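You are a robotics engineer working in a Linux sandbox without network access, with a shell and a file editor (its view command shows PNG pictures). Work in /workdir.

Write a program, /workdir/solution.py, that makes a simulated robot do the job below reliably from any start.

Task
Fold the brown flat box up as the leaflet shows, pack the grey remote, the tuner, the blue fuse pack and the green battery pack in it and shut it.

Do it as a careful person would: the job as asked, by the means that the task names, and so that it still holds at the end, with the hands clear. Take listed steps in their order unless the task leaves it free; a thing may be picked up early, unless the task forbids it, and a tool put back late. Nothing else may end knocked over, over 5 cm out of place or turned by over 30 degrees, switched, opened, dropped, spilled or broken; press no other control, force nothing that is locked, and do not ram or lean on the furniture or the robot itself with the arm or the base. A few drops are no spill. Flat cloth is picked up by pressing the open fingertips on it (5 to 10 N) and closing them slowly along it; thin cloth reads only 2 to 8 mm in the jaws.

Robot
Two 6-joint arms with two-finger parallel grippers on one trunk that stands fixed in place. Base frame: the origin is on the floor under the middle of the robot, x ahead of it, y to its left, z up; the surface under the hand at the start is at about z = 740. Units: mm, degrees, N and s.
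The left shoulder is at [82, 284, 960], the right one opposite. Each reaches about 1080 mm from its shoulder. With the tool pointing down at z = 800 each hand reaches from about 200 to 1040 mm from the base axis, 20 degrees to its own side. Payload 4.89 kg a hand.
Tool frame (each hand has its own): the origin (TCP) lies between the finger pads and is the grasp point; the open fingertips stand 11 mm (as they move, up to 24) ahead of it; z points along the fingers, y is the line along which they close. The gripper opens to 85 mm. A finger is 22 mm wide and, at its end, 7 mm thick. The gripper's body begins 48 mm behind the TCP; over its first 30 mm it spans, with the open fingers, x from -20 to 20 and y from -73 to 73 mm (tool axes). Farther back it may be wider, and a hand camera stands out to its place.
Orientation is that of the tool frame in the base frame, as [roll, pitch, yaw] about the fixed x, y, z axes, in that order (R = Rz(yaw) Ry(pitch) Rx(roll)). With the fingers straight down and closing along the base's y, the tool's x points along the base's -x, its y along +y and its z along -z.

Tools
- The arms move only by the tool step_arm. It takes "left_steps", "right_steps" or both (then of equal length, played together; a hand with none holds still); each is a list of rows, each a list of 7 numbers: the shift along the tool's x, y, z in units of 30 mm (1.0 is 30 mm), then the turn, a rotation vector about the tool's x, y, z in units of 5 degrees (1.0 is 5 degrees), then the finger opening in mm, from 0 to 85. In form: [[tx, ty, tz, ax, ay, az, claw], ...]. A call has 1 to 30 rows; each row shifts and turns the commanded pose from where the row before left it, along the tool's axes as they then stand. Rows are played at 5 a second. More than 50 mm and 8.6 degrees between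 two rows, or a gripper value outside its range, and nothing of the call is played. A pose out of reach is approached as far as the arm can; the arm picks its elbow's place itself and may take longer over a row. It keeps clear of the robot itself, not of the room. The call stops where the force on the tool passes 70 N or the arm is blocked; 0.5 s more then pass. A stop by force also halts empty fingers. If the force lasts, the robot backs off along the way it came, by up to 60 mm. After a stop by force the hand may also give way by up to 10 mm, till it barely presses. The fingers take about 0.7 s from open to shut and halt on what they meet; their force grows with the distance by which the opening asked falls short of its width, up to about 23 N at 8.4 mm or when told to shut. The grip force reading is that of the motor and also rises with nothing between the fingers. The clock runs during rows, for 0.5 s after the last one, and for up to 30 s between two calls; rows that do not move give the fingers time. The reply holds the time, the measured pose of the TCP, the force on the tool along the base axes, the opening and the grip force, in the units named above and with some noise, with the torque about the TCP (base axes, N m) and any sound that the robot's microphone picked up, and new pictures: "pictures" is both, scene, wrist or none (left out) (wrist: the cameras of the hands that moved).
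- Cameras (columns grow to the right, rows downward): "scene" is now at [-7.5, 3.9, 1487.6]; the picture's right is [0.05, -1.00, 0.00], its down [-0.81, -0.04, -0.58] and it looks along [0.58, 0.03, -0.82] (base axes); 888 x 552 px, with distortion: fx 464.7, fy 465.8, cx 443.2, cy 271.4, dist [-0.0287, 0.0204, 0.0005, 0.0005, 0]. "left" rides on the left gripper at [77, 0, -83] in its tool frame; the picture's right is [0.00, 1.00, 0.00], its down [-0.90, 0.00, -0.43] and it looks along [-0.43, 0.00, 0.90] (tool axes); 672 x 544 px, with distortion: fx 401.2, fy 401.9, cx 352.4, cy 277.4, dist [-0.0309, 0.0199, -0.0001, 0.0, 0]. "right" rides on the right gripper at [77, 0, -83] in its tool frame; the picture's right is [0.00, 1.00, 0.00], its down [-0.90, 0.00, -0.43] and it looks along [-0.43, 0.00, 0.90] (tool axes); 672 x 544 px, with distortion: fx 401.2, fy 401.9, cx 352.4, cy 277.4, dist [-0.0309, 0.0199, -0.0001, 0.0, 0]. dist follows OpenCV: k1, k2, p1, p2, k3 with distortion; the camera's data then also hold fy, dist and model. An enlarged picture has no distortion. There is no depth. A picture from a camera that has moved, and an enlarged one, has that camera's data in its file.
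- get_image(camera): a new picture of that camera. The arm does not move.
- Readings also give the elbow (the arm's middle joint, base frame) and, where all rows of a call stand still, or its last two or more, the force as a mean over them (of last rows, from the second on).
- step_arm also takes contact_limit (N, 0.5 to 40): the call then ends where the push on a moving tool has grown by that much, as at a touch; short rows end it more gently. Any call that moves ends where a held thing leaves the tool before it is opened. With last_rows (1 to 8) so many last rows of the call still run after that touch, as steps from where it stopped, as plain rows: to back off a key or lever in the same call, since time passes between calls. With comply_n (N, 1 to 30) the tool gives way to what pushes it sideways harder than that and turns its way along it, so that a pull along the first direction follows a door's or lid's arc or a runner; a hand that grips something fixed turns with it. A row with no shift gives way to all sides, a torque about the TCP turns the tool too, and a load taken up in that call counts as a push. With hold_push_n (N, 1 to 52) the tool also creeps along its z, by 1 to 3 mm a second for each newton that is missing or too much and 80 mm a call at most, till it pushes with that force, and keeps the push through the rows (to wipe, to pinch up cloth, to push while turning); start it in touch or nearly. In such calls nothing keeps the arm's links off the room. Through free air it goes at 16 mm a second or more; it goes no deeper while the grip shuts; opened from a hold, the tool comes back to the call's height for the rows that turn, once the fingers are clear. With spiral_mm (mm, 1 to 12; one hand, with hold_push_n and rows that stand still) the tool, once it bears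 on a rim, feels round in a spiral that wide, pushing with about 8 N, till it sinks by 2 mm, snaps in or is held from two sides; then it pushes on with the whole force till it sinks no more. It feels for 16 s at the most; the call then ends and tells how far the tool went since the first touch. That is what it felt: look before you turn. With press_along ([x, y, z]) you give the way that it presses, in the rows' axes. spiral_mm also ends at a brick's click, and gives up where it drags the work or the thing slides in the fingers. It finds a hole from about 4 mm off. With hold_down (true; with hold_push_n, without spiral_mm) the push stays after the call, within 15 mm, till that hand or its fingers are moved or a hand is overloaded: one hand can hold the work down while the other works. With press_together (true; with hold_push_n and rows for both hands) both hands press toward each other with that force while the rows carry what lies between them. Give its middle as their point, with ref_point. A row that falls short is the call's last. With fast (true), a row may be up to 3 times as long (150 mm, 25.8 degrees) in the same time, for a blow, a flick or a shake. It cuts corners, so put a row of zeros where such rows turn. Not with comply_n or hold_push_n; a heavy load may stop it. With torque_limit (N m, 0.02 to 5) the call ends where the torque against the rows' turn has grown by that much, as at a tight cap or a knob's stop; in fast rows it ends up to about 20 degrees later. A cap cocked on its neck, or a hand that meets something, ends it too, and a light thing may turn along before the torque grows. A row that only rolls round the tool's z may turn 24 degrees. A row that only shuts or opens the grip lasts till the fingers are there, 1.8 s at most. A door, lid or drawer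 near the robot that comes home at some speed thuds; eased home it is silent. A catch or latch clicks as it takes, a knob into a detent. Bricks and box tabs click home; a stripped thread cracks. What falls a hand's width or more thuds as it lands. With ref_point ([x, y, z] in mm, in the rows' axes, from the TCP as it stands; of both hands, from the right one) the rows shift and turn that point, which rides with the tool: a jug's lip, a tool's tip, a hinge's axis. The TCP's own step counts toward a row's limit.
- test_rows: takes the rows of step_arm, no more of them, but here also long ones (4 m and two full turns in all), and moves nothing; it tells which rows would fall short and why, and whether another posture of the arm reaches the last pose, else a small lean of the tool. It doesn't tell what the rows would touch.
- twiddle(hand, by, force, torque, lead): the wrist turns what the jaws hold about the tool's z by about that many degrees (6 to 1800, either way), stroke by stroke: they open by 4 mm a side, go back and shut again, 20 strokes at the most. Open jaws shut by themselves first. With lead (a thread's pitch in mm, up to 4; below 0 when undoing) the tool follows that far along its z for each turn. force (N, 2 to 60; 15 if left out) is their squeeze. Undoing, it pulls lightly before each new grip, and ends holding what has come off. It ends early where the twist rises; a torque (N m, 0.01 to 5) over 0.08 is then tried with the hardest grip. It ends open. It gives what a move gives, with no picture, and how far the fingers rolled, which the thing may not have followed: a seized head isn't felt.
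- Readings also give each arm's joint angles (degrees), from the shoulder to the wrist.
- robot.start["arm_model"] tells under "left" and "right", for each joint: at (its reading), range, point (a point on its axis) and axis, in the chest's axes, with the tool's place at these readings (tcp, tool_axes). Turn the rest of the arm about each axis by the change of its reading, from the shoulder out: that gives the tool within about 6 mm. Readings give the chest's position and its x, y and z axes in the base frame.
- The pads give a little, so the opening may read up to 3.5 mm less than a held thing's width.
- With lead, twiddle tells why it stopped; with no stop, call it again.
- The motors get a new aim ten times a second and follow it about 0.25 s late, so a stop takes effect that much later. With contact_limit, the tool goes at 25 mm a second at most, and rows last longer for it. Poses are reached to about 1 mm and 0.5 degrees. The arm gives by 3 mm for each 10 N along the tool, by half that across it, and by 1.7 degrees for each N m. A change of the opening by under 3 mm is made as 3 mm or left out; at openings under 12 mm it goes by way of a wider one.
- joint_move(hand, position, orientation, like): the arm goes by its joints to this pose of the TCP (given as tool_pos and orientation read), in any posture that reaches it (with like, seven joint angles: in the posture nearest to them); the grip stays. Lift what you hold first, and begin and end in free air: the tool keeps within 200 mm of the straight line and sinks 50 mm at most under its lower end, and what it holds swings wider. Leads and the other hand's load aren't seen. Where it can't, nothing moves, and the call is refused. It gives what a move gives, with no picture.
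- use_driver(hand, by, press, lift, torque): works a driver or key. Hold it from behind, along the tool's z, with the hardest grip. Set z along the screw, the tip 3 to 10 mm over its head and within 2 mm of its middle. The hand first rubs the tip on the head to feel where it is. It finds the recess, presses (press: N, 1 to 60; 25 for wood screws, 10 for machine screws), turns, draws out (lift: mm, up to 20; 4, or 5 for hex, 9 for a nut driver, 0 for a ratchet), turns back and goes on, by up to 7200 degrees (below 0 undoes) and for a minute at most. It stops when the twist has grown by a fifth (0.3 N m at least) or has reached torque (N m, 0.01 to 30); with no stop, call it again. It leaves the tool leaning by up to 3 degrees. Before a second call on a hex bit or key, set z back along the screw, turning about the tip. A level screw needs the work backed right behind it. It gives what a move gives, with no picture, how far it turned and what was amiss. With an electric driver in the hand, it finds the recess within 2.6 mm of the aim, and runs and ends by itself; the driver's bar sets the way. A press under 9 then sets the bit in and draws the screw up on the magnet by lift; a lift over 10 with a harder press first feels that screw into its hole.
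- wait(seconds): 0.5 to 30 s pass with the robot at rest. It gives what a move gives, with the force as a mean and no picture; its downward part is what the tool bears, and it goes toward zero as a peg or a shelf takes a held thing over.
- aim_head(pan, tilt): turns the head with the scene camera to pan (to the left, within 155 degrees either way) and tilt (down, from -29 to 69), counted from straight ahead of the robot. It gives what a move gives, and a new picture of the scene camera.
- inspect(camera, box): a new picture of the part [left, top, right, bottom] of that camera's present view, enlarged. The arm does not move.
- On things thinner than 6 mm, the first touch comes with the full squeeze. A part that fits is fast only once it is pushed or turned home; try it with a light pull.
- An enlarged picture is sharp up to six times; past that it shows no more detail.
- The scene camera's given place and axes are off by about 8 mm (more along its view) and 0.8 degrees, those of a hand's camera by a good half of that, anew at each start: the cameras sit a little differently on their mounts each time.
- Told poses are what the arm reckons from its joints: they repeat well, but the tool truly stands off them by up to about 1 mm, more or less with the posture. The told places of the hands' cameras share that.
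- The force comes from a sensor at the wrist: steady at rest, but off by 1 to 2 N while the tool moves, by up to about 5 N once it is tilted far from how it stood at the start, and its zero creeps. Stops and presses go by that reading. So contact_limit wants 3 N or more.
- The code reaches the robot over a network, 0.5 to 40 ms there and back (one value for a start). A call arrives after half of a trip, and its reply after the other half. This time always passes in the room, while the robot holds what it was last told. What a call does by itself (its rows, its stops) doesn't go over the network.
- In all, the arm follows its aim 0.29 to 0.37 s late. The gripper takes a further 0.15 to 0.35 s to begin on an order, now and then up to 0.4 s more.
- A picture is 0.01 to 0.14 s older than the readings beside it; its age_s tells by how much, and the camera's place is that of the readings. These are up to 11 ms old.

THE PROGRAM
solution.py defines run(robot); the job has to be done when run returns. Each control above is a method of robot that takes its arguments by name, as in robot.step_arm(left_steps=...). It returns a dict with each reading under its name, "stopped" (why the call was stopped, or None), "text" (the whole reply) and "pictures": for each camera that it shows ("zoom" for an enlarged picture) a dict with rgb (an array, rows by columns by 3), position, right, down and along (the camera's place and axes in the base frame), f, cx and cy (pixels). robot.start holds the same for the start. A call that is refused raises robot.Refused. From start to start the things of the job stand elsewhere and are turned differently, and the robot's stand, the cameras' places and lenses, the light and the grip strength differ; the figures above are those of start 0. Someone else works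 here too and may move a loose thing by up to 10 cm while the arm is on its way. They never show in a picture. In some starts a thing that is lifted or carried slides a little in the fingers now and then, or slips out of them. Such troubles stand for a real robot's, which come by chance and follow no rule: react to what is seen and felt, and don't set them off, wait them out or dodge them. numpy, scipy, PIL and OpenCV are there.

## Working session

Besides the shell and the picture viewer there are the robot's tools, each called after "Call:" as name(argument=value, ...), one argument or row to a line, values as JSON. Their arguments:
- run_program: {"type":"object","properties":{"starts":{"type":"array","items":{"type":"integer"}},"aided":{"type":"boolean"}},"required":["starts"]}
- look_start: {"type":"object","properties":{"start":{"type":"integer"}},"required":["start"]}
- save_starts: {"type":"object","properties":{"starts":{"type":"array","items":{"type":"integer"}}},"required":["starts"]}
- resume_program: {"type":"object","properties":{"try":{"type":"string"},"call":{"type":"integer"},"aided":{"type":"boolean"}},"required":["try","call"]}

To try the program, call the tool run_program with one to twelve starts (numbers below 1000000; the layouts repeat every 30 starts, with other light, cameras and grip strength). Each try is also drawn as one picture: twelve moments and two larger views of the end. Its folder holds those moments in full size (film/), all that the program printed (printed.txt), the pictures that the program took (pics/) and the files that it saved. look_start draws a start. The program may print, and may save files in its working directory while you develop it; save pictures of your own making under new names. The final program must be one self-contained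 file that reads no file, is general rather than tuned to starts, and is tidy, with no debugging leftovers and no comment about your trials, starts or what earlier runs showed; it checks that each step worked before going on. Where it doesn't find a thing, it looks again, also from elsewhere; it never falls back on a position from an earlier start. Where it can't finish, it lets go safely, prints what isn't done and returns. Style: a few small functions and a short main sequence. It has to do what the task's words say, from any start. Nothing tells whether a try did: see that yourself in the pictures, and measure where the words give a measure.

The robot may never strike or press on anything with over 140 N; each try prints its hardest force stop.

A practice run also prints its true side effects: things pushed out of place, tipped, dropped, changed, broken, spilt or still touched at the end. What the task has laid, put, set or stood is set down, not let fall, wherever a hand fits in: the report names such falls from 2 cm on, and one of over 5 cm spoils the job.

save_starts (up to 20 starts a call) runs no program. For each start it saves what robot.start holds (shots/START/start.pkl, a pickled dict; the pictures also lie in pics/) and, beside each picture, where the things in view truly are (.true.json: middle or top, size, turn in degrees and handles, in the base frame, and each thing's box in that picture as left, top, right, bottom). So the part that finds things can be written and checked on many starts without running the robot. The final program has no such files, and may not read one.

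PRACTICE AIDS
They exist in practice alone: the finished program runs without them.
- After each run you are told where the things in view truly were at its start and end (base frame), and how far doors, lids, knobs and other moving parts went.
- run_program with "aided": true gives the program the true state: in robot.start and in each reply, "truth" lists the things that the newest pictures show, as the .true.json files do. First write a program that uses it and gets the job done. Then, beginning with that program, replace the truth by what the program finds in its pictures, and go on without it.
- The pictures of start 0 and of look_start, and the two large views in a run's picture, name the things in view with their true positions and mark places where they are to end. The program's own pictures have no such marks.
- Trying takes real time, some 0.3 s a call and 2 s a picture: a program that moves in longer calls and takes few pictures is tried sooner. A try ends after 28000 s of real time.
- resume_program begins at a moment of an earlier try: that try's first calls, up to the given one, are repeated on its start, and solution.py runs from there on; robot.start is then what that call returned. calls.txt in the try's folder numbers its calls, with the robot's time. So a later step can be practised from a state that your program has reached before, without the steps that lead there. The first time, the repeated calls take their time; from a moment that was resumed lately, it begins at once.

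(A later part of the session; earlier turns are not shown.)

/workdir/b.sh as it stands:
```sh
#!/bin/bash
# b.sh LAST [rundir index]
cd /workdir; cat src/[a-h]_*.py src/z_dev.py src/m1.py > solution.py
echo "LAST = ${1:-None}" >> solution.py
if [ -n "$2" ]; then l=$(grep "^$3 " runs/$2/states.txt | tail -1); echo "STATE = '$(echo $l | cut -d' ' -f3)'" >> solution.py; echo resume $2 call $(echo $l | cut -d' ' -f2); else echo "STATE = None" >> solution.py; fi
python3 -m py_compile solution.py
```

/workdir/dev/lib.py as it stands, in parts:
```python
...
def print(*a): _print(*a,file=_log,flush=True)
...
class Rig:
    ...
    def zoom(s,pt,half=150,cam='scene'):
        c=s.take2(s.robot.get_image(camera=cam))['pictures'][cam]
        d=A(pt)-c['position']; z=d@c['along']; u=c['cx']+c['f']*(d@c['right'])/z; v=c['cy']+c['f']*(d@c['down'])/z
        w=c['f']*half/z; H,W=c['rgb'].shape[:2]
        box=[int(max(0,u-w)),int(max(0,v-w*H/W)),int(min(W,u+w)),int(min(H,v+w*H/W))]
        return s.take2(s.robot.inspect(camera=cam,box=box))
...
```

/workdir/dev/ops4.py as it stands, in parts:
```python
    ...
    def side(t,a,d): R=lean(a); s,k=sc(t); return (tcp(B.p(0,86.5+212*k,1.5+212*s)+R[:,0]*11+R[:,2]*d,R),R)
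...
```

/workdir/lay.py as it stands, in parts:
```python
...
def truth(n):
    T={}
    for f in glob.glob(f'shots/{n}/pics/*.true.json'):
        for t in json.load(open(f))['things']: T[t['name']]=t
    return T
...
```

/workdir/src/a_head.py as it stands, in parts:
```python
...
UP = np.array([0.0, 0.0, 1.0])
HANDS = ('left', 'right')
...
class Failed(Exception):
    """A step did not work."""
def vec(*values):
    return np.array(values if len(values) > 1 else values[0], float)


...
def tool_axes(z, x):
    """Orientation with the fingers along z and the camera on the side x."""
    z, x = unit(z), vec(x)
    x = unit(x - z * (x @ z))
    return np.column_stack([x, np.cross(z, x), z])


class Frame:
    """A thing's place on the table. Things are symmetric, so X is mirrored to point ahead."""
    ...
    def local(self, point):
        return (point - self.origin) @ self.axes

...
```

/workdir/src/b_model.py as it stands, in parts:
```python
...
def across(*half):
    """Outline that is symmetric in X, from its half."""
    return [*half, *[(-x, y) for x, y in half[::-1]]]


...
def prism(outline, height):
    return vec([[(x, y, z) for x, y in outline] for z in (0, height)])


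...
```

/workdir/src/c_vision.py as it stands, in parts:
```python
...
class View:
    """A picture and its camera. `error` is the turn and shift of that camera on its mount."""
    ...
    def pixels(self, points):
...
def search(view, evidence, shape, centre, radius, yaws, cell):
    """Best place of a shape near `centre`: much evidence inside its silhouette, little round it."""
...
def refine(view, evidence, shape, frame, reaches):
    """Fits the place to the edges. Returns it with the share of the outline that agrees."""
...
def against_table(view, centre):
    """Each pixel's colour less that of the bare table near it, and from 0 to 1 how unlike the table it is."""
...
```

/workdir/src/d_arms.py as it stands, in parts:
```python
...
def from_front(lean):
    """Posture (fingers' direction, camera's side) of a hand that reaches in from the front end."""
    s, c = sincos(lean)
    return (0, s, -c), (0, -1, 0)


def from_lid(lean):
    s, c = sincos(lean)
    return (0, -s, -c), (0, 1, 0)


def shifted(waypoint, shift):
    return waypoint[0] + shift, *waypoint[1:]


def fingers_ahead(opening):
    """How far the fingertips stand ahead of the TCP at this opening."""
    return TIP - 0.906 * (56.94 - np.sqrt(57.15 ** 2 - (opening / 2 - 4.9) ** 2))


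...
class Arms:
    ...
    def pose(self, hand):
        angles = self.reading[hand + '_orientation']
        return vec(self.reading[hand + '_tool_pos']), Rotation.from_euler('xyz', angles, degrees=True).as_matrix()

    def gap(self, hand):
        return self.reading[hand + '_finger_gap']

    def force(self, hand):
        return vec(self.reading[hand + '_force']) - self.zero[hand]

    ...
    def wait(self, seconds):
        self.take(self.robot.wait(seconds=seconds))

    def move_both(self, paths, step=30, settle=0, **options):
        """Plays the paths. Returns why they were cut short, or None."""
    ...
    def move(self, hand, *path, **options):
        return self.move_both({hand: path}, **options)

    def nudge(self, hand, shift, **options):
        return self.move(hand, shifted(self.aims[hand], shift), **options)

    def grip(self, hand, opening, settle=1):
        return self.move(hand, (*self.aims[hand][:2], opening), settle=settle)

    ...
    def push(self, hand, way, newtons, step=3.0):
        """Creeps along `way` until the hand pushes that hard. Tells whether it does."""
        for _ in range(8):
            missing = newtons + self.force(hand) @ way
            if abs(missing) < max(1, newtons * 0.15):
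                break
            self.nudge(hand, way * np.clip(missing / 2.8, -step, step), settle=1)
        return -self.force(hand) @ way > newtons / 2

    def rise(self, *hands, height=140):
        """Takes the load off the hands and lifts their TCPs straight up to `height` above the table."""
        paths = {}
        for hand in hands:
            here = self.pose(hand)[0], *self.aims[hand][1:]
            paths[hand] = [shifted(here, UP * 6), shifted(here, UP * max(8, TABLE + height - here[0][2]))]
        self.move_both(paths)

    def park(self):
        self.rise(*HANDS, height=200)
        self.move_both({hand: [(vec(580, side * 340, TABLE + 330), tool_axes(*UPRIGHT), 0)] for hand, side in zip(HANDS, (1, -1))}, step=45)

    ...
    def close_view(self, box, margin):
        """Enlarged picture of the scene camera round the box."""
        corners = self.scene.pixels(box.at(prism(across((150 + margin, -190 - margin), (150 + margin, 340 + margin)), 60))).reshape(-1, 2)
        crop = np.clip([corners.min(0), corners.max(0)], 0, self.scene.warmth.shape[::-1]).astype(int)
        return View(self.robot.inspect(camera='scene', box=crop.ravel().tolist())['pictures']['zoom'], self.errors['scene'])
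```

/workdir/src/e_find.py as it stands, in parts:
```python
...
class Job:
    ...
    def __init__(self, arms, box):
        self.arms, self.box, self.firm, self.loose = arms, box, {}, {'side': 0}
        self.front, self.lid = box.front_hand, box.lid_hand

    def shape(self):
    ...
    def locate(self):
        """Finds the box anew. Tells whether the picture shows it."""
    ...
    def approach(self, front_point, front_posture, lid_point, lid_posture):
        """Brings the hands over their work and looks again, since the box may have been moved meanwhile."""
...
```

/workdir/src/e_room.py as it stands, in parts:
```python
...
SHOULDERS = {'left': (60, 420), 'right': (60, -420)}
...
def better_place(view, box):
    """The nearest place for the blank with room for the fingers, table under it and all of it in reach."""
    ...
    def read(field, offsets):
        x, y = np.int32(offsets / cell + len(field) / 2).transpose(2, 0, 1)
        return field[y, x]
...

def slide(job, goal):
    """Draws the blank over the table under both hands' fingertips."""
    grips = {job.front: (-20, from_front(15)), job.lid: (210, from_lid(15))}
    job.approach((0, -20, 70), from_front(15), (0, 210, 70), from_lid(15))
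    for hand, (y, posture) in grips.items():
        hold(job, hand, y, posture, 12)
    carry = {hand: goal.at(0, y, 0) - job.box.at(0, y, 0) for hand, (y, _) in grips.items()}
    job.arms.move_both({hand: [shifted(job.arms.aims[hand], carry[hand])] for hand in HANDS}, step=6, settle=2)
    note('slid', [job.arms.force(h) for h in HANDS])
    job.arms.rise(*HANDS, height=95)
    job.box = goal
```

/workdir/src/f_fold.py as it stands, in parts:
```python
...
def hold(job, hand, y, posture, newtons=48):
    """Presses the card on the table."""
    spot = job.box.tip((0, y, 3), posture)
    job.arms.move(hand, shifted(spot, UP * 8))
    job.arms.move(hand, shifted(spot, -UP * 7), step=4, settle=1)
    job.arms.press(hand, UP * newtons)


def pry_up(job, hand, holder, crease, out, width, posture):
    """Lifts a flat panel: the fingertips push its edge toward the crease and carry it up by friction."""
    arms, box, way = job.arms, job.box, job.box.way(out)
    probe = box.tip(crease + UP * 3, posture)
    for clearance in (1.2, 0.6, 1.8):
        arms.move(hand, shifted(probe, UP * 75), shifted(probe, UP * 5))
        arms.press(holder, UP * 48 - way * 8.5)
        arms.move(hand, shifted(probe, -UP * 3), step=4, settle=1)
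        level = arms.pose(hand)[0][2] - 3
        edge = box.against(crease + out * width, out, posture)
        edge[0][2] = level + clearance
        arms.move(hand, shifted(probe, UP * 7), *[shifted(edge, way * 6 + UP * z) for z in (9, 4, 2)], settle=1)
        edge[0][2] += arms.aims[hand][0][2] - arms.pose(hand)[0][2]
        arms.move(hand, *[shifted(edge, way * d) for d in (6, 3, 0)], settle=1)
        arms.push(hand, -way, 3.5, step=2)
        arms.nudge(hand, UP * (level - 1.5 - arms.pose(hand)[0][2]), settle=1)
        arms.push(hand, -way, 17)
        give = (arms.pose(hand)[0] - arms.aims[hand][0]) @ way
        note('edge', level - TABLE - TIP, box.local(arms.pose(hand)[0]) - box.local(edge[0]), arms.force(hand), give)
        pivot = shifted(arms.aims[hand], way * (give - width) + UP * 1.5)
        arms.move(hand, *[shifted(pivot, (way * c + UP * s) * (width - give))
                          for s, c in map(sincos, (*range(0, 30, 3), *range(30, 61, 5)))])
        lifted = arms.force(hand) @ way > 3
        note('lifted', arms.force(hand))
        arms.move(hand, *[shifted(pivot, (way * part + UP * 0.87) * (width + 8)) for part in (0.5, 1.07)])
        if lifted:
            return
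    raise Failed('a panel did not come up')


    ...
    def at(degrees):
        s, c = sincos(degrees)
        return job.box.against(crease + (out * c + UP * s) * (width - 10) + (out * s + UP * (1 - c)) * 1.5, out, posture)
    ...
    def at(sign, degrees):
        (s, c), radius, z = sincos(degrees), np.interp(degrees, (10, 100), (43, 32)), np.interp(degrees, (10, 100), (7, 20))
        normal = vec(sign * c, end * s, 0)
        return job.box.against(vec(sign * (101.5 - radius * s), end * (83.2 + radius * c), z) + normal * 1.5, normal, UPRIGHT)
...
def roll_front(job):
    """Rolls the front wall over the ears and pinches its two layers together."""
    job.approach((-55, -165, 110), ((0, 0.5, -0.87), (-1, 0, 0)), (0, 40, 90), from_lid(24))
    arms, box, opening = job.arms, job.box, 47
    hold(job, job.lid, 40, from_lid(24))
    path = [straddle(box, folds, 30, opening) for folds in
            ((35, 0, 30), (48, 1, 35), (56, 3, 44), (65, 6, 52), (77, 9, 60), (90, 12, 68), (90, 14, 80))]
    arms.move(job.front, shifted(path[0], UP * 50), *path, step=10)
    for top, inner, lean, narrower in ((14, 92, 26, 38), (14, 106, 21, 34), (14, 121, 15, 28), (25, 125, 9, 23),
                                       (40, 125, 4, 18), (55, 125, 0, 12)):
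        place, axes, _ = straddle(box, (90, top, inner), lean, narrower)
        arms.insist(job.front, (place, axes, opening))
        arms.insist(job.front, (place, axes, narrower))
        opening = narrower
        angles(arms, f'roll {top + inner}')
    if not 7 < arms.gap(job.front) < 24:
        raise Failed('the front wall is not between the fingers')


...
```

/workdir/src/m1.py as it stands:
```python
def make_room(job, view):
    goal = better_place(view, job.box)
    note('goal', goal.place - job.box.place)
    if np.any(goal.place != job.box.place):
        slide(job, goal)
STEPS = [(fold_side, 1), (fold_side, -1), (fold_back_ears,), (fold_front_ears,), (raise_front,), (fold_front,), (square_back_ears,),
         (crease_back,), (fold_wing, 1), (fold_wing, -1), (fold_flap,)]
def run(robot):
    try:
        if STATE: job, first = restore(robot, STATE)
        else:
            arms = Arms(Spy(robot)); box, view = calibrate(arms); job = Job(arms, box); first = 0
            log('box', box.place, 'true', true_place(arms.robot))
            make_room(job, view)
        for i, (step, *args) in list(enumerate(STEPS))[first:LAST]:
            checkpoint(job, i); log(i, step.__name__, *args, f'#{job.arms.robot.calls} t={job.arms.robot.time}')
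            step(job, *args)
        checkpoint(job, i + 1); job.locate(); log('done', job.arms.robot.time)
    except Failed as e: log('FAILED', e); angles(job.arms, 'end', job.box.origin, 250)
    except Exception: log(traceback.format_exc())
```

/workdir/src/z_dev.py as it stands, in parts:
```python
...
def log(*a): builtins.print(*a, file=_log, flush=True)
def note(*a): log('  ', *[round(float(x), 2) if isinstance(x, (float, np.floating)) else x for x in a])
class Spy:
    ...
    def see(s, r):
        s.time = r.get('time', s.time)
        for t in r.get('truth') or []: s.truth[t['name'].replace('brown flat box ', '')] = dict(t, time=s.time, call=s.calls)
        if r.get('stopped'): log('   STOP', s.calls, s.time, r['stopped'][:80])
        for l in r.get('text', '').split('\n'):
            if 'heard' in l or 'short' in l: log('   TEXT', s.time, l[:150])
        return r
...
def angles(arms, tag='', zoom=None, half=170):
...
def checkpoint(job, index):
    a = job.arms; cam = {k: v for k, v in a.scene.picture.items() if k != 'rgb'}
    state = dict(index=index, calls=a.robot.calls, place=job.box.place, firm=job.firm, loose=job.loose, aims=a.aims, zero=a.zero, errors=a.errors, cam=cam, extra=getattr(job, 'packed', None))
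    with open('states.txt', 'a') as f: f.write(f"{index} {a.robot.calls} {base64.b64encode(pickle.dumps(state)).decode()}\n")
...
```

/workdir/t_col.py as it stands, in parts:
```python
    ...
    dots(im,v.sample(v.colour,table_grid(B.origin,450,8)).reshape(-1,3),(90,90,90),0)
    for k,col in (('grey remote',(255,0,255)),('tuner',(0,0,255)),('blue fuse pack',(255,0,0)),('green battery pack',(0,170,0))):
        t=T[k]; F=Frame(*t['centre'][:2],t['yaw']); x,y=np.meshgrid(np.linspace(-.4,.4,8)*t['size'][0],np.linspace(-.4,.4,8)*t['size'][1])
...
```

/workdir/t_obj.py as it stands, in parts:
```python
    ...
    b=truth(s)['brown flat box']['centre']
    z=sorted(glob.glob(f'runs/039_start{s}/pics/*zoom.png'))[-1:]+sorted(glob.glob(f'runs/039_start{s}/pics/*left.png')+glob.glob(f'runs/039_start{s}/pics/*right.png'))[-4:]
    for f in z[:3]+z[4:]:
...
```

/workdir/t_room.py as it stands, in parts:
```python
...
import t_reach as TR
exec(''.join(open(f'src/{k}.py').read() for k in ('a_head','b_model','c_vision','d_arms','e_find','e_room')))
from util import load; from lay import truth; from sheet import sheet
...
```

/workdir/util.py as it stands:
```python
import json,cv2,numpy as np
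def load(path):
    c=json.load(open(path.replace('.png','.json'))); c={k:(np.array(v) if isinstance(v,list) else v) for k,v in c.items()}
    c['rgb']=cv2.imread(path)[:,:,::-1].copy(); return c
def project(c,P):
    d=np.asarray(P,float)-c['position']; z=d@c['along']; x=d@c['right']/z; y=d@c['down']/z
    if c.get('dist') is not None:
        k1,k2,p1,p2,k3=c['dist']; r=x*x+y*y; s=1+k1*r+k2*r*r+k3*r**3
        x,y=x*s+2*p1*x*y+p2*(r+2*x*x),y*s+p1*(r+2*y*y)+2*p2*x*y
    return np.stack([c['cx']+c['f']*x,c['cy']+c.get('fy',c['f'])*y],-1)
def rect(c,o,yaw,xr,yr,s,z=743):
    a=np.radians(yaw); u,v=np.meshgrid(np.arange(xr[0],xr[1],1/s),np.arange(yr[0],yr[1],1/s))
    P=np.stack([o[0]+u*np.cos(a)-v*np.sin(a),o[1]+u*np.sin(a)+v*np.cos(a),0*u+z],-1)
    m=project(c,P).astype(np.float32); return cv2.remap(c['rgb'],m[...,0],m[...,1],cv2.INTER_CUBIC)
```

```bash
cd /workdir && python3 - <<'E'
p='src/f_fold.py'; s=open(p).read()
s=s.replace("for clearance in (1.2, 0.6, 1.8):","for newtons in (21, 25, 29):").replace("UP * 48 - way * 8.5","UP * 50 - way * newtons / 2").replace("level + clearance","level + 1.2").replace("arms.push(hand, -way, 17)","arms.push(hand, -way, newtons)")
open(p,'w').write(s)
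p='src/d_arms.py'; s=open(p).read()
s=s.replace("max(1, newtons * 0.15)","max(1.2, newtons * 0.1)")
open(p,'w').write(s)
p='src/e_room.py'; s=open(p).read()
a=s.index("def slide")
s=s[:a]+'''def make_room(job, view):
    """Draws the blank over the table under both hands' fingertips, where its place does not do."""
    goal, spots = better_place(view, job.box), {job.front: (-20, from_front(15)), job.lid: (210, from_lid(15))}
    note('goal', goal.place - job.box.place)
    for _ in range(3):
        if np.linalg.norm(goal.origin - job.box.origin) < 3.5:
            return
        job.approach((0, -20, 70), from_front(15), (0, 210, 70), from_lid(15))
        for hand, spot in spots.items():
            hold(job, hand, *spot, 14)
        job.arms.move_both({hand: [shifted(job.arms.aims[hand], (goal.at(0, y, 0) - job.box.at(0, y, 0)) * 1.12)]
                            for hand, (y, _) in spots.items()}, step=6, settle=2)
        job.arms.rise(*HANDS, height=95)
        job.locate()


'''
open(p,'w').write(s)
p='src/e_find.py'; s=open(p).read()
s=s.replace("""        self.front, self.lid = box.front_hand, box.lid_hand
""","""        self.front, self.lid, self.packed = box.front_hand, box.lid_hand, []
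""")
open(p,'w').write(s)
E
cat > src/g_items.py <<'E'
# ---------------------------------------------------------------- packing

# name: (length, width, height), colour, (X, Y) of its place in the box, direction of its length there
ITEMS = {
    'grey remote': ((125, 42, 19), 'grey', (49, 7), (0, 1, 0)),
    'tuner': ((62, 42, 17), 'grey', (-35, -32), (1, 0, 0)),
    'blue fuse pack': ((50, 36, 22), 'blue', (-52, 38), (0, 1, 0)),
    'green battery pack': ((55, 32, 18), 'green', (-3, 38), (0, 1, 0)),
}


def block(name, margin=0):
    length, width, height = ITEMS[name][0]
    return prism(across((length / 2 + margin, -width / 2 - margin), (length / 2 + margin, width / 2 + margin)), height)


def berth(box, name):
    """The item's place in the box."""
    way = box.way(ITEMS[name][3])
    return Frame(*box.at(*ITEMS[name][2], 0)[:2], np.degrees(np.arctan2(way[1], way[0])))


def spot_item(job, view, name, centre, radius):
    """Looks for an item that is not packed yet. Returns its place, or None."""
    contrast, unlike = against_table(view, job.box.origin)
    thing = unlike * np.clip((0.66 - contrast[..., 0]) / 0.12, 0, 1)
    for other in job.packed:
        corners = view.pixels(berth(job.box, other).at(block(other, 4).reshape(-1, 3)))
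        cv2.fillConvexPoly(thing, cv2.convexHull(np.int32(corners)), 0)
    blue, green = np.clip((-contrast[..., 0] - 0.1) / 0.15, 0, 1), np.clip((contrast[..., 1] - 0.08) / 0.12, 0, 1)
    tint = {'grey': 1 - green - blue / 2, 'blue': 0.45 + 1.3 * blue - green, 'green': 0.45 + 1.3 * green}[ITEMS[name][1]]
    shape = [(block(name), True)]
    _, place = search(view, thing * tint, shape, centre, radius, range(0, 180, 10), 3)
    score, place = search(view, thing * tint, shape, place.origin, 30, range(0, 180, 5), 2)
    place, share = refine(view, thing, shape, place, (5, 3))
    spotted(job, name, place, score, share)
    return place if score > 0.58 else None


def item_hand(place):
    return min(HANDS, key=lambda hand: np.linalg.norm(place.origin[:2] - SHOULDERS[hand]))


def grasp_axes(hand, place):
    """Fingers down across the item, the camera toward the robot and to the hand's own side."""
    way = place.way(1, 0, 0)
    return tool_axes(-UP, way * np.sign(way @ (-1, 0.7 if hand == 'left' else -0.7, 0)))


def travel(job, hand, goal, step=45):
    """Moves over the table by way of the box's row, which keeps the hand off the leaflet behind it."""
    place, axes, opening = job.arms.aims[hand]
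    row = job.box.origin[0] + 50
    ways = [(vec(min(p[0], row), p[1], max(place[2], goal[0][2])), a, o) for p, a, o in ((place, axes, opening), goal)]
    return job.arms.move(hand, *ways, goal, step=step, settle=2)


def hover(job, hand, name, place):
    """Follows the item with a hand's camera until it is seen right under the fingers."""
    for attempt in range(4):
        axes = grasp_axes(hand, place)
        over = place.at(0, 0, 120) + axes[:, 0] * 20, axes, 85
        job.arms.move(hand, over, settle=2) if attempt else travel(job, hand, over)
        before, place = place, spot_item(job, job.arms.view(hand), name, place.origin, 150)
        if not place or np.linalg.norm(place.origin - before.origin) < 12:
            return place
    return None


def find_item(job, name):
    """Finds the item from the head, else from the hands, and leaves the nearer hand over it."""
    job.arms.park()
    job.locate()
    for camera in ('scene', *HANDS):
        view = job.arms.close_view(job.box, 330) if camera == 'scene' else job.arms.view(camera)
        place = spot_item(job, view, name, job.box.at(0, 60, 0), 540)
        if place:
            hand = item_hand(place)
            place = hover(job, hand, name, place)
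            if place:
                return hand, place
            job.arms.park()
    raise Failed(f'the {name} is not to be seen')


def holds(arms, hand, name):
    return abs(arms.gap(hand) - ITEMS[name][0][1] + 1) < 4


def carry_in(job, hand, name, place):
    """Takes the item by its sides and sets it down at its place in the box. Tells whether it got there."""
    arms, width, goal = job.arms, ITEMS[name][0][1], berth(job.box, name)
    height = 7 + fingers_ahead(width)
    crowded = np.abs(job.box.local(place.origin)).max() < 100
    take = place.at(0, 0, height), grasp_axes(hand, place), width + (10 if crowded else 24)
    arms.move(hand, shifted(take, UP * 45), settle=1)
    if arms.move(hand, take, contact_limit=5):
        return False
    arms.grip(hand, width - 9, settle=2)
    note('gap', arms.gap(hand))
    if not holds(arms, hand, name) or arms.nudge(hand, UP * 60):
        return False
    put = goal.at(0, 0, height + 3), grasp_axes(hand, goal), width - 9
    if travel(job, hand, shifted(put, UP * 57), step=25) or not holds(arms, hand, name):
        return False
    stopped = arms.move(hand, shifted(put, UP * 6), shifted(put, -UP * 5), step=4, contact_limit=4)
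    note('down', arms.pose(hand)[0] - put[0], arms.force(hand), arms.gap(hand))
    return 'left the tool' not in (stopped or '')


def pack(job, name):
    hand, place = find_item(job, name)
    for _ in range(5):
        set_down, goal = carry_in(job, hand, name, place), berth(job.box, name)
        job.arms.grip(hand, min(85, max(job.arms.gap(hand), ITEMS[name][0][1]) + 7))
        job.arms.rise(hand, height=120)
        place = hover(job, hand, name, goal if set_down else place)
        if set_down and place and np.linalg.norm(place.origin - goal.origin) < 7 and abs(place.way(1, 0, 0) @ goal.way(0, 1, 0)) < 0.15:
            return job.packed.append(name)
        if not place:
            hand, place = find_item(job, name)
    raise Failed(f'the {name} does not lie at its place in the box')


E
cat >> src/z_dev.py <<'E'
def spotted(job, name, place, score, share):
    t = job.arms.robot.truth.get(name); e = ''
    if t:
        yaw = t['yaw'] + (90 if t['size'][1] > t['size'][0] else 0)
        e = place.local(vec(t['centre'])), round((place.place[2] - yaw + 90) % 180 - 90, 1), t['call'], t.get('tilt')
    log('   spot', f'#{job.arms.robot.calls}', name, place.place, 'score', round(score, 2), round(share, 2), e)
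E
cat > t_items.py <<'E'
import pickle,sys,glob,types,re
exec(''.join(open(f'src/{k}.py').read() for k in ('a_head','b_model','c_vision','d_arms','e_find','e_room','g_items')))
from util import load; from lay import truth
np.set_printoptions(precision=1,suppress=True,linewidth=200)
def spotted(job,name,place,score,share):
    t=T[name]; yaw=t['yaw']+(90 if t['size'][1]>t['size'][0] else 0)
    R.append(f"{place.local(vec(t['centre']))[:2]} {(place.place[2]-yaw+90)%180-90:.0f} s{score:.2f} {share:.1f}")
for s in (1,11,16,26):
    T=truth(s); b=T['brown flat box']; job=types.SimpleNamespace(box=Frame(*b['centre'][:2],b['yaw']),packed=[])
    l=open(f'runs/039_start{s}/log.txt').read().split('errors')[1].split('\n')[0]; E=eval(l[:l.rindex(']')+1],{'array':np.array}); E=[np.append(np.radians(a),t) for a,t in E]
    v=View(load(sorted(glob.glob(f'runs/039_start{s}/pics/*zoom.png'))[-1]),E[0]); R=[]
    for k in ITEMS: spot_item(job,v,k,job.box.at(0,60,0),540)
    print(s,*R,sep=' | '); R=[]
    z=sorted(glob.glob(f'runs/039_start{s}/pics/*left.png')+glob.glob(f'runs/039_start{s}/pics/*right.png'))[-4:]
    for f,k in zip(z,('blue fuse pack','grey remote','green battery pack','tuner')):
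        spot_item(job,View(load(f),E[1 if 'left' in f else 2]),k,vec(T[k]['centre']),150)
    print('   ',*R,sep=' | ')
E
time python3 t_items.py
```

```text
1 | [-1.9 -0.5] -0 s0.69 0.3 | [-6.6  4.9] 2 s0.83 0.6 | [ 0.3 -1.3] 1 s0.91 0.4 | [-2.7 -2.1] -1 s1.09 0.5
    | [-0.5  0.2] 0 s0.88 0.8 | [1.9 0. ] -0 s0.84 0.9 | [-0.8  1.2] 0 s1.02 0.8 | [-8.7 -0.2] 1 s0.90 0.9
11 | [-1.5 -0.1] 0 s0.74 0.4 | [8.5 5.1] 0 s0.78 0.6 | [-0.7 -0.6] -3 s0.99 0.6 | [0.  0.7] -0 s1.15 0.6
    | [0.2 0. ] 1 s0.81 0.7 | [ 1.4 -0.1] -0 s0.85 0.9 | [-0.2  0.4] 1 s1.02 0.8 | [5.4 0. ] 0 s0.88 0.7
16 | [-0.6 -6.6] -1 s0.76 0.4 | [-4.   2.3] 1 s0.82 0.8 | [-0.2  1.6] -0 s0.76 0.4 | [-1.3  0.8] -1 s1.18 0.5
    | [0.2 0.2] -1 s0.74 0.6 | [ 1.6 -1. ] 0 s0.83 0.9 | [-2.5  0.2] -0 s1.02 0.8 | [-5.5  0.9] 1 s0.86 0.8
26 | [ 7.2 -1.2] 1 s0.72 0.4 | [-7.6 -2.9] 2 s0.85 0.8 | [0.5 2.1] 1 s0.88 0.7 | [0.2 2.6] -1 s1.16 0.5
    | [-1.8 -2.2] 1 s0.89 1.0 | [-0.6  1.3] 1 s0.83 0.8 | [-2.2 -1.8] -1 s1.01 0.8 | [-4.7 -0. ] 1 s0.90 0.9
real	0m3.701s
user	0m3.629s
sys	0m0.193s
```

```bash
cd /workdir && python3 - <<'E'
p='src/m1.py'; s=open(p).read()
s=s[s.index("STEPS"):].replace("(fold_flap,)]","(fold_flap,), *[(pack, name) for name in ITEMS], (shut,)]").replace("checkpoint(job, i + 1); job.locate(); log('done', job.arms.robot.time)","checkpoint(job, i + 1); job.arms.wait(5); angles(job.arms, 'end', job.box.origin, 250); log('done', job.arms.robot.time)")
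open(p,'w').write(s)
p='src/f_fold.py'; s=open(p).read()
s=s.replace("        angles(arms, f'roll {top + inner}')\n","").replace("    if not 7 < arms.gap","    angles(arms, 'rolled')\n    if not 7 < arms.gap")
open(p,'w').write(s)
E
./b.sh
```

```text
(no output)
```

Call:
run_program(
  starts=[11,15,24],
  aided=true,
)

```text
start 11: the program ran to its end; ended at 700 s after 400 calls; force stops 0; side effects: none; picture: runs/041_start11/film.png
truly, at the start (base frame, mm): brown flat box middle [699.0, 107.0, 741.0], turned 151.0 degrees; grey remote middle [630.0, -419.0, 749.0], turned 0.0 degrees; brown flat box inside top [698.0, 106.0, 743.0], turned 151.0 degrees; tuner middle [783.0, -364.0, 748.0], turned -29.0 degrees; blue fuse pack middle [952.0, 263.0, 751.0], turned 36.0 degrees; green battery pack middle [579.0, 347.0, 749.0], turned 46.0 degrees; brown flat box right front ear middle [645.0, 267.0, 741.0], turned to -0.0 degrees (shut 90.0, open 0.0); brown flat box inner wall middle [780.0, 251.0, 741.0], turned to -0.0 degrees (shut 90.0, open 0.0); brown flat box wall top middle [767.0, 228.0, 741.0], turned to -0.0 degrees (shut 90.0, open 0.0); brown flat box lid flap middle [543.0, -169.0, 741.0], turned to 0.0 degrees (shut 90.0, open 0.0); brown flat box front wall middle [753.0, 204.0, 741.0], turned to -0.0 degrees (shut 90.0, open 0.0); brown flat box right side middle [589.0, 169.0, 741.0], turned to 0.0 degrees (shut 90.0, open 0.0); brown flat box lid middle [592.0, -81.0, 741.0], turned to 0.0 degrees (shut 90.0, open 0.0); brown flat box right lid wing middle [490.0, -27.0, 741.0], turned to 0.0 degrees (shut 90.0, open 0.0); brown flat box left lid wing middle [691.0, -141.0, 741.0], turned to 0.0 degrees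 (shut 90.0, open 0.0); brown flat box back wall middle [644.0, 11.0, 741.0], turned to -0.0 degrees (shut 90.0, open 0.0)
truly, at the end (base frame, mm): brown flat box middle [705.0, 115.0, 741.0], turned 154.0 degrees; grey remote middle [747.0, 87.0, 752.0], turned -25.0 degrees; brown flat box inside top [704.0, 114.0, 743.0], turned 154.0 degrees; tuner middle [684.0, 161.0, 751.0], turned -115.0 degrees; blue fuse pack middle [639.0, 105.0, 754.0], turned -118.0 degrees; green battery pack middle [685.0, 84.0, 752.0], turned -116.0 degrees; brown flat box wall top middle [742.0, 190.0, 789.0], turned to 92.3 degrees (shut 90.0, open 0.0); brown flat box front wall middle [744.0, 193.0, 766.0], turned to 89.4 degrees (shut 90.0, open 0.0); brown flat box inner wall middle [741.0, 187.0, 766.0], turned to 86.9 degrees (shut 90.0, open 0.0); brown flat box lid flap middle [739.0, 183.0, 769.0], turned to 86.7 degrees (shut 90.0, open 0.0); brown flat box back wall middle [666.0, 37.0, 766.0], turned to 87.4 degrees (shut 90.0, open 0.0); brown flat box right back ear middle [601.0, 74.0, 766.0], turned to 89.4 degrees (shut 90.0, open 0.0); brown flat box left back ear middle [735.0, 7.0, 766.0], turned to 89.4 degrees (shut 90.0, open 0.0); brown flat box lid middle [702.0, 109.0, 789.0], turned to 92.9 degrees (shut 90.0, open 0.0); brown flat box right lid wing middle [616.0, 155.0, 771.0], turned to 89.1 degrees (shut 90.0, open 0.0); brown flat box right side middle [614.0, 160.0, 766.0], turned to 89.6 degrees (shut 90.0, open 0.0)
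truly, parts that move: brown flat box right front ear turns from 90 (shut) to 0 (open) degrees: -0 at the start, -57.3 to 149.6 on the way, 89.6 at the end; brown flat box inner wall turns from 90 (shut) to 0 (open) degrees: -0 at the start, -0 to 124 on the way, 86.9 at the end; brown flat box wall top turns from 90 (shut) to 0 (open) degrees: -0 at the start, -0 to 93.9 on the way, 92.3 at the end; brown flat box lid flap turns from 90 (shut) to 0 (open) degrees: 0 at the start, 0 to 100.6 on the way, 86.7 at the end; brown flat box front wall turns from 90 (shut) to 0 (open) degrees: -0 at the start, -0.1 to 91.9 on the way, 89.4 at the end; brown flat box right side turns from 90 (shut) to 0 (open) degrees: 0 at the start, 0 to 154.2 on the way, 89.6 at the end; brown flat box lid turns from 90 (shut) to 0 (open) degrees: 0 at the start, -1.8 to 92.9 on the way, 92.9 at the end; brown flat box right lid wing turns from 90 (shut) to 0 (open) degrees: 0 at the start, 0 to 168.3 on the way, 89.1 at the end

start 15: the program ran to its end; ended at 656 s after 386 calls; force stops 0; side effects: none; picture: runs/041_start15/film.png
truly, at the start (base frame, mm): brown flat box middle [610.0, 147.0, 741.0], turned -20.0 degrees; grey remote middle [866.0, -223.0, 749.0], turned 91.0 degrees; brown flat box inside top [610.0, 149.0, 743.0], turned -20.0 degrees; tuner middle [689.0, -325.0, 748.0], turned 151.0 degrees; blue fuse pack middle [560.0, 527.0, 751.0], turned 9.0 degrees; green battery pack middle [699.0, 569.0, 749.0], turned 154.0 degrees; brown flat box left lid wing middle [575.0, 393.0, 741.0], turned to 0.0 degrees (shut 90.0, open 0.0); brown flat box lid middle [683.0, 350.0, 741.0], turned to 0.0 degrees (shut 90.0, open 0.0); brown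 flat box left back ear middle [529.0, 293.0, 741.0], turned to 0.0 degrees (shut 90.0, open 0.0); brown flat box inner wall middle [554.0, -8.0, 741.0], turned to -0.0 degrees (shut 90.0, open 0.0); brown flat box lid flap middle [717.0, 445.0, 741.0], turned to 0.0 degrees (shut 90.0, open 0.0); brown flat box wall top middle [563.0, 17.0, 741.0], turned to -0.0 degrees (shut 90.0, open 0.0); brown flat box back wall middle [647.0, 251.0, 741.0], turned to -0.0 degrees (shut 90.0, open 0.0); brown flat box front wall middle [572.0, 43.0, 741.0], turned to -0.0 degrees (shut 90.0, open 0.0); brown flat box right front ear middle [690.0, -1.0, 741.0], turned to -0.0 degrees (shut 90.0, open 0.0); brown flat box right lid wing middle [793.0, 314.0, 741.0], turned to 0.0 degrees (shut 90.0, open 0.0)
truly, at the end (base frame, mm): brown flat box middle [546.0, 138.0, 741.0], turned -21.0 degrees; grey remote middle [593.0, 133.0, 752.0], turned 158.0 degrees; brown flat box inside top [546.0, 140.0, 743.0], turned -21.0 degrees; tuner middle [495.0, 125.0, 751.0], turned 68.0 degrees; blue fuse pack middle [560.0, 527.0, 751.0], turned 9.0 degrees; green battery pack middle [699.0, 569.0, 749.0], turned 154.0 degrees; brown flat box left lid wing middle [536.0, 375.0, 772.0], turned to 96.7 degrees (shut 90.0, open 0.0); brown flat box lid flap middle [657.0, 426.0, 776.0], turned to 47.7 degrees (shut 90.0, open 0.0); brown flat box lid middle [623.0, 339.0, 753.0], turned to -0.6 degrees (shut 90.0, open 0.0); brown flat box right lid wing middle [713.0, 306.0, 772.0], turned to 93.4 degrees (shut 90.0, open 0.0); brown flat box left back ear middle [505.0, 240.0, 766.0], turned to 96.6 degrees (shut 90.0, open 0.0); brown flat box back wall middle [586.0, 241.0, 744.0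], turned to 5.6 degrees (shut 90.0, open 0.0); brown flat box right back ear middle [645.0, 186.0, 766.0], turned to 95.6 degrees (shut 90.0, open 0.0); brown flat box left side middle [451.0, 175.0, 766.0], turned to 89.4 degrees (shut 90.0, open 0.0); brown flat box right side middle [641.0, 101.0, 766.0], turned to 89.4 degrees (shut 90.0, open 0.0); brown flat box wall top middle [516.0, 60.0, 789.0], turned to 90.8 degrees (shut 90.0, open 0.0)
truly, parts that move: brown flat box left lid wing turns from 90 (shut) to 0 (open) degrees: 0 at the start, 0 to 170.5 on the way, 96.7 at the end; brown flat box lid turns from 90 (shut) to 0 (open) degrees: 0 at the start, -0.9 to 0.5 on the way, -0.6 at the end; brown flat box left back ear turns from 90 (shut) to 0 (open) degrees: 0 at the start, -65.6 to 172 on the way, 96.6 at the end; brown flat box inner wall turns from 90 (shut) to 0 (open) degrees: -0 at the start, -0 to 125.9 on the way, 88.3 at the end; brown flat box lid flap turns from 90 (shut) to 0 (open) degrees: 0 at the start, 0 to 91.5 on the way, 47.7 at the end; brown flat box wall top turns from 90 (shut) to 0 (open) degrees: -0 at the start, -0 to 92.3 on the way, 90.8 at the end; brown flat box back wall turns from 90 (shut) to 0 (open) degrees: -0 at the start, -1.3 to 88.2 on the way, 5.6 at the end; brown flat box front wall turns from 90 (shut) to 0 (open) degrees: -0 at the start, -0.1 to 91 on the way, 89.4 at the end

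start 24: the program ran to its end; ended at 620 s after 358 calls; force stops 0; side effects: none; picture: runs/041_start24/film.png
truly, at the start (base frame, mm): brown flat box middle [484.0, -69.0, 741.0], turned -3.0 degrees; grey remote middle [501.0, -399.0, 749.0], turned 152.0 degrees; brown flat box inside top [484.0, -68.0, 743.0], turned -3.0 degrees; tuner middle [677.0, -343.0, 748.0], turned -80.0 degrees; blue fuse pack middle [439.0, 336.0, 751.0], turned -176.0 degrees; green battery pack middle [484.0, 415.0, 749.0], turned 171.0 degrees; brown flat box lid middle [497.0, 147.0, 741.0], turned to 0.0 degrees (shut 90.0, open 0.0); brown flat box right lid wing middle [612.0, 143.0, 741.0], turned to 0.0 degrees (shut 90.0, open 0.0); brown flat box lid flap middle [503.0, 247.0, 741.0], turned to 0.0 degrees (shut 90.0, open 0.0); brown flat box back wall middle [491.0, 41.0, 741.0], turned to -0.0 degrees (shut 90.0, open 0.0); brown flat box right back ear middle [616.0, 33.0, 741.0], turned to 0.0 degrees (shut 90.0, open 0.0); brown flat box left lid wing middle [382.0, 157.0, 741.0], turned to 0.0 degrees (shut 90.0, open 0.0); brown flat box left back ear middle [365.0, 48.0, 741.0], turned to 0.0 degrees (shut 90.0, open 0.0); brown flat box right front ear middle [603.0, -189.0, 741.0], turned to -0.0 degrees (shut 90.0, open 0.0); brown flat box right side middle [609.0, -77.0, 741.0], turned to 0.0 degrees (shut 90.0, open 0.0); brown flat box inner wall middle [474.0, -234.0, 741.0], turned to -0.0 degrees (shut 90.0, open 0.0)
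truly, at the end (base frame, mm): brown flat box middle [483.0, -78.0, 741.0], turned -5.0 degrees; grey remote middle [530.0, -75.0, 752.0], turned 175.0 degrees; brown flat box inside top [483.0, -76.0, 743.0], turned -5.0 degrees; tuner middle [444.0, -106.0, 751.0], turned -95.0 degrees; blue fuse pack middle [433.0, -35.0, 754.0], turned 86.0 degrees; green battery pack middle [484.0, 415.0, 749.0], turned 171.0 degrees; brown flat box lid flap middle [507.0, 229.0, 776.0], turned to 50.6 degrees (shut 90.0, open 0.0); brown flat box wall top middle [476.0, -161.0, 789.0], turned to 91.9 degrees (shut 90.0, open 0.0); brown flat box right lid wing middle [596.0, 131.0, 772.0], turned to 93.5 degrees (shut 90.0, open 0.0); brown flat box front wall middle [476.0, -164.0, 766.0], turned to 89.4 degrees (shut 90.0, open 0.0); brown flat box inner wall middle [476.0, -157.0, 766.0], turned to 87.2 degrees (shut 90.0, open 0.0); brown flat box lid middle [500.0, 137.0, 753.0], turned to -0.7 degrees (shut 90.0, open 0.0); brown flat box right side middle [584.0, -86.0, 766.0], turned to 89.6 degrees (shut 90.0, open 0.0); brown flat box left lid wing middle [405.0, 147.0, 772.0], turned to 95.8 degrees (shut 90.0, open 0.0)
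truly, parts that move: brown flat box lid turns from 90 (shut) to 0 (open) degrees: 0 at the start, -1 to 0.5 on the way, -0.7 at the end; brown flat box right lid wing turns from 90 (shut) to 0 (open) degrees: 0 at the start, 0 to 165 on the way, 93.5 at the end; brown flat box lid flap turns from 90 (shut) to 0 (open) degrees: 0 at the start, 0 to 96.8 on the way, 50.6 at the end; brown flat box back wall turns from 90 (shut) to 0 (open) degrees: -0 at the start, -0.8 to 88.1 on the way, 5.6 at the end; brown flat box right back ear turns from 90 (shut) to 0 (open) degrees: 0 at the start, -50.3 to 168.3 on the way, 95 at the end; brown flat box left lid wing turns from 90 (shut) to 0 (open) degrees: 0 at the start, 0 to 169.1 on the way, 95.8 at the end; brown flat box left back ear turns from 90 (shut) to 0 (open) degrees: 0 at the start, -62.2 to 172 on the way, 96.8 at the end; brown flat box right front ear turns from 90 (shut) to 0 (open) degrees: -0 at the start, -50.3 to 145.3 on the way, 89.6 at the end
```

```bash
cd /workdir && ls && cat b.sh l.sh && wc -l src/*.py && W=220 ./l.sh 'spot\|FAILED\|pack' 041
```

```text
__pycache__
b.sh
dev
geo.py
l.sh
l2.sh
lay.py
leaf.pkl
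pics
runs
sheet.py
shots
solution.py
src
start0
t_col.py
t_find.py
t_items.py
t_leaf.py
t_leaf2.py
t_obj.py
t_reach.py
t_room.py
top.py
util.py
z.sh
#!/bin/bash
# b.sh LAST [rundir index]
cd /workdir; cat src/[a-h]_*.py src/z_dev.py src/m1.py > solution.py
echo "LAST = ${1:-None}" >> solution.py
if [ -n "$2" ]; then l=$(grep "^$3 " runs/$2/states.txt | tail -1); echo "STATE = '$(echo $l | cut -d' ' -f3)'" >> solution.py; echo resume $2 call $(echo $l | cut -d' ' -f2); else echo "STATE = None" >> solution.py; fi
python3 -m py_compile solution.py
#!/bin/bash
# l.sh [grep pattern] [run number]
cd /workdir; n=${2:-$(ls runs | tail -1 | cut -c1-3)}; date +%T
for d in runs/${n}_*; do echo "== $d"; grep -E -- "${1:-.}" $d/log.txt | sed "s/'//g; s/  */ /g; s/\[ /[/g; s/\. / /g; s/\.\]/]/g; s/\.0\([],]\)/\1/g" | cut -c1-${W:-220}; done
   77 src/a_head.py
   45 src/b_model.py
  147 src/c_vision.py
  152 src/d_arms.py
   98 src/e_find.py
   59 src/e_room.py
  226 src/f_fold.py
  124 src/g_items.py
   85 src/h_shut.py
   15 src/m1.py
   60 src/z_dev.py
 1088 total
22:24:30
== runs/041_start11
== runs/041_start15
== runs/041_start24
```

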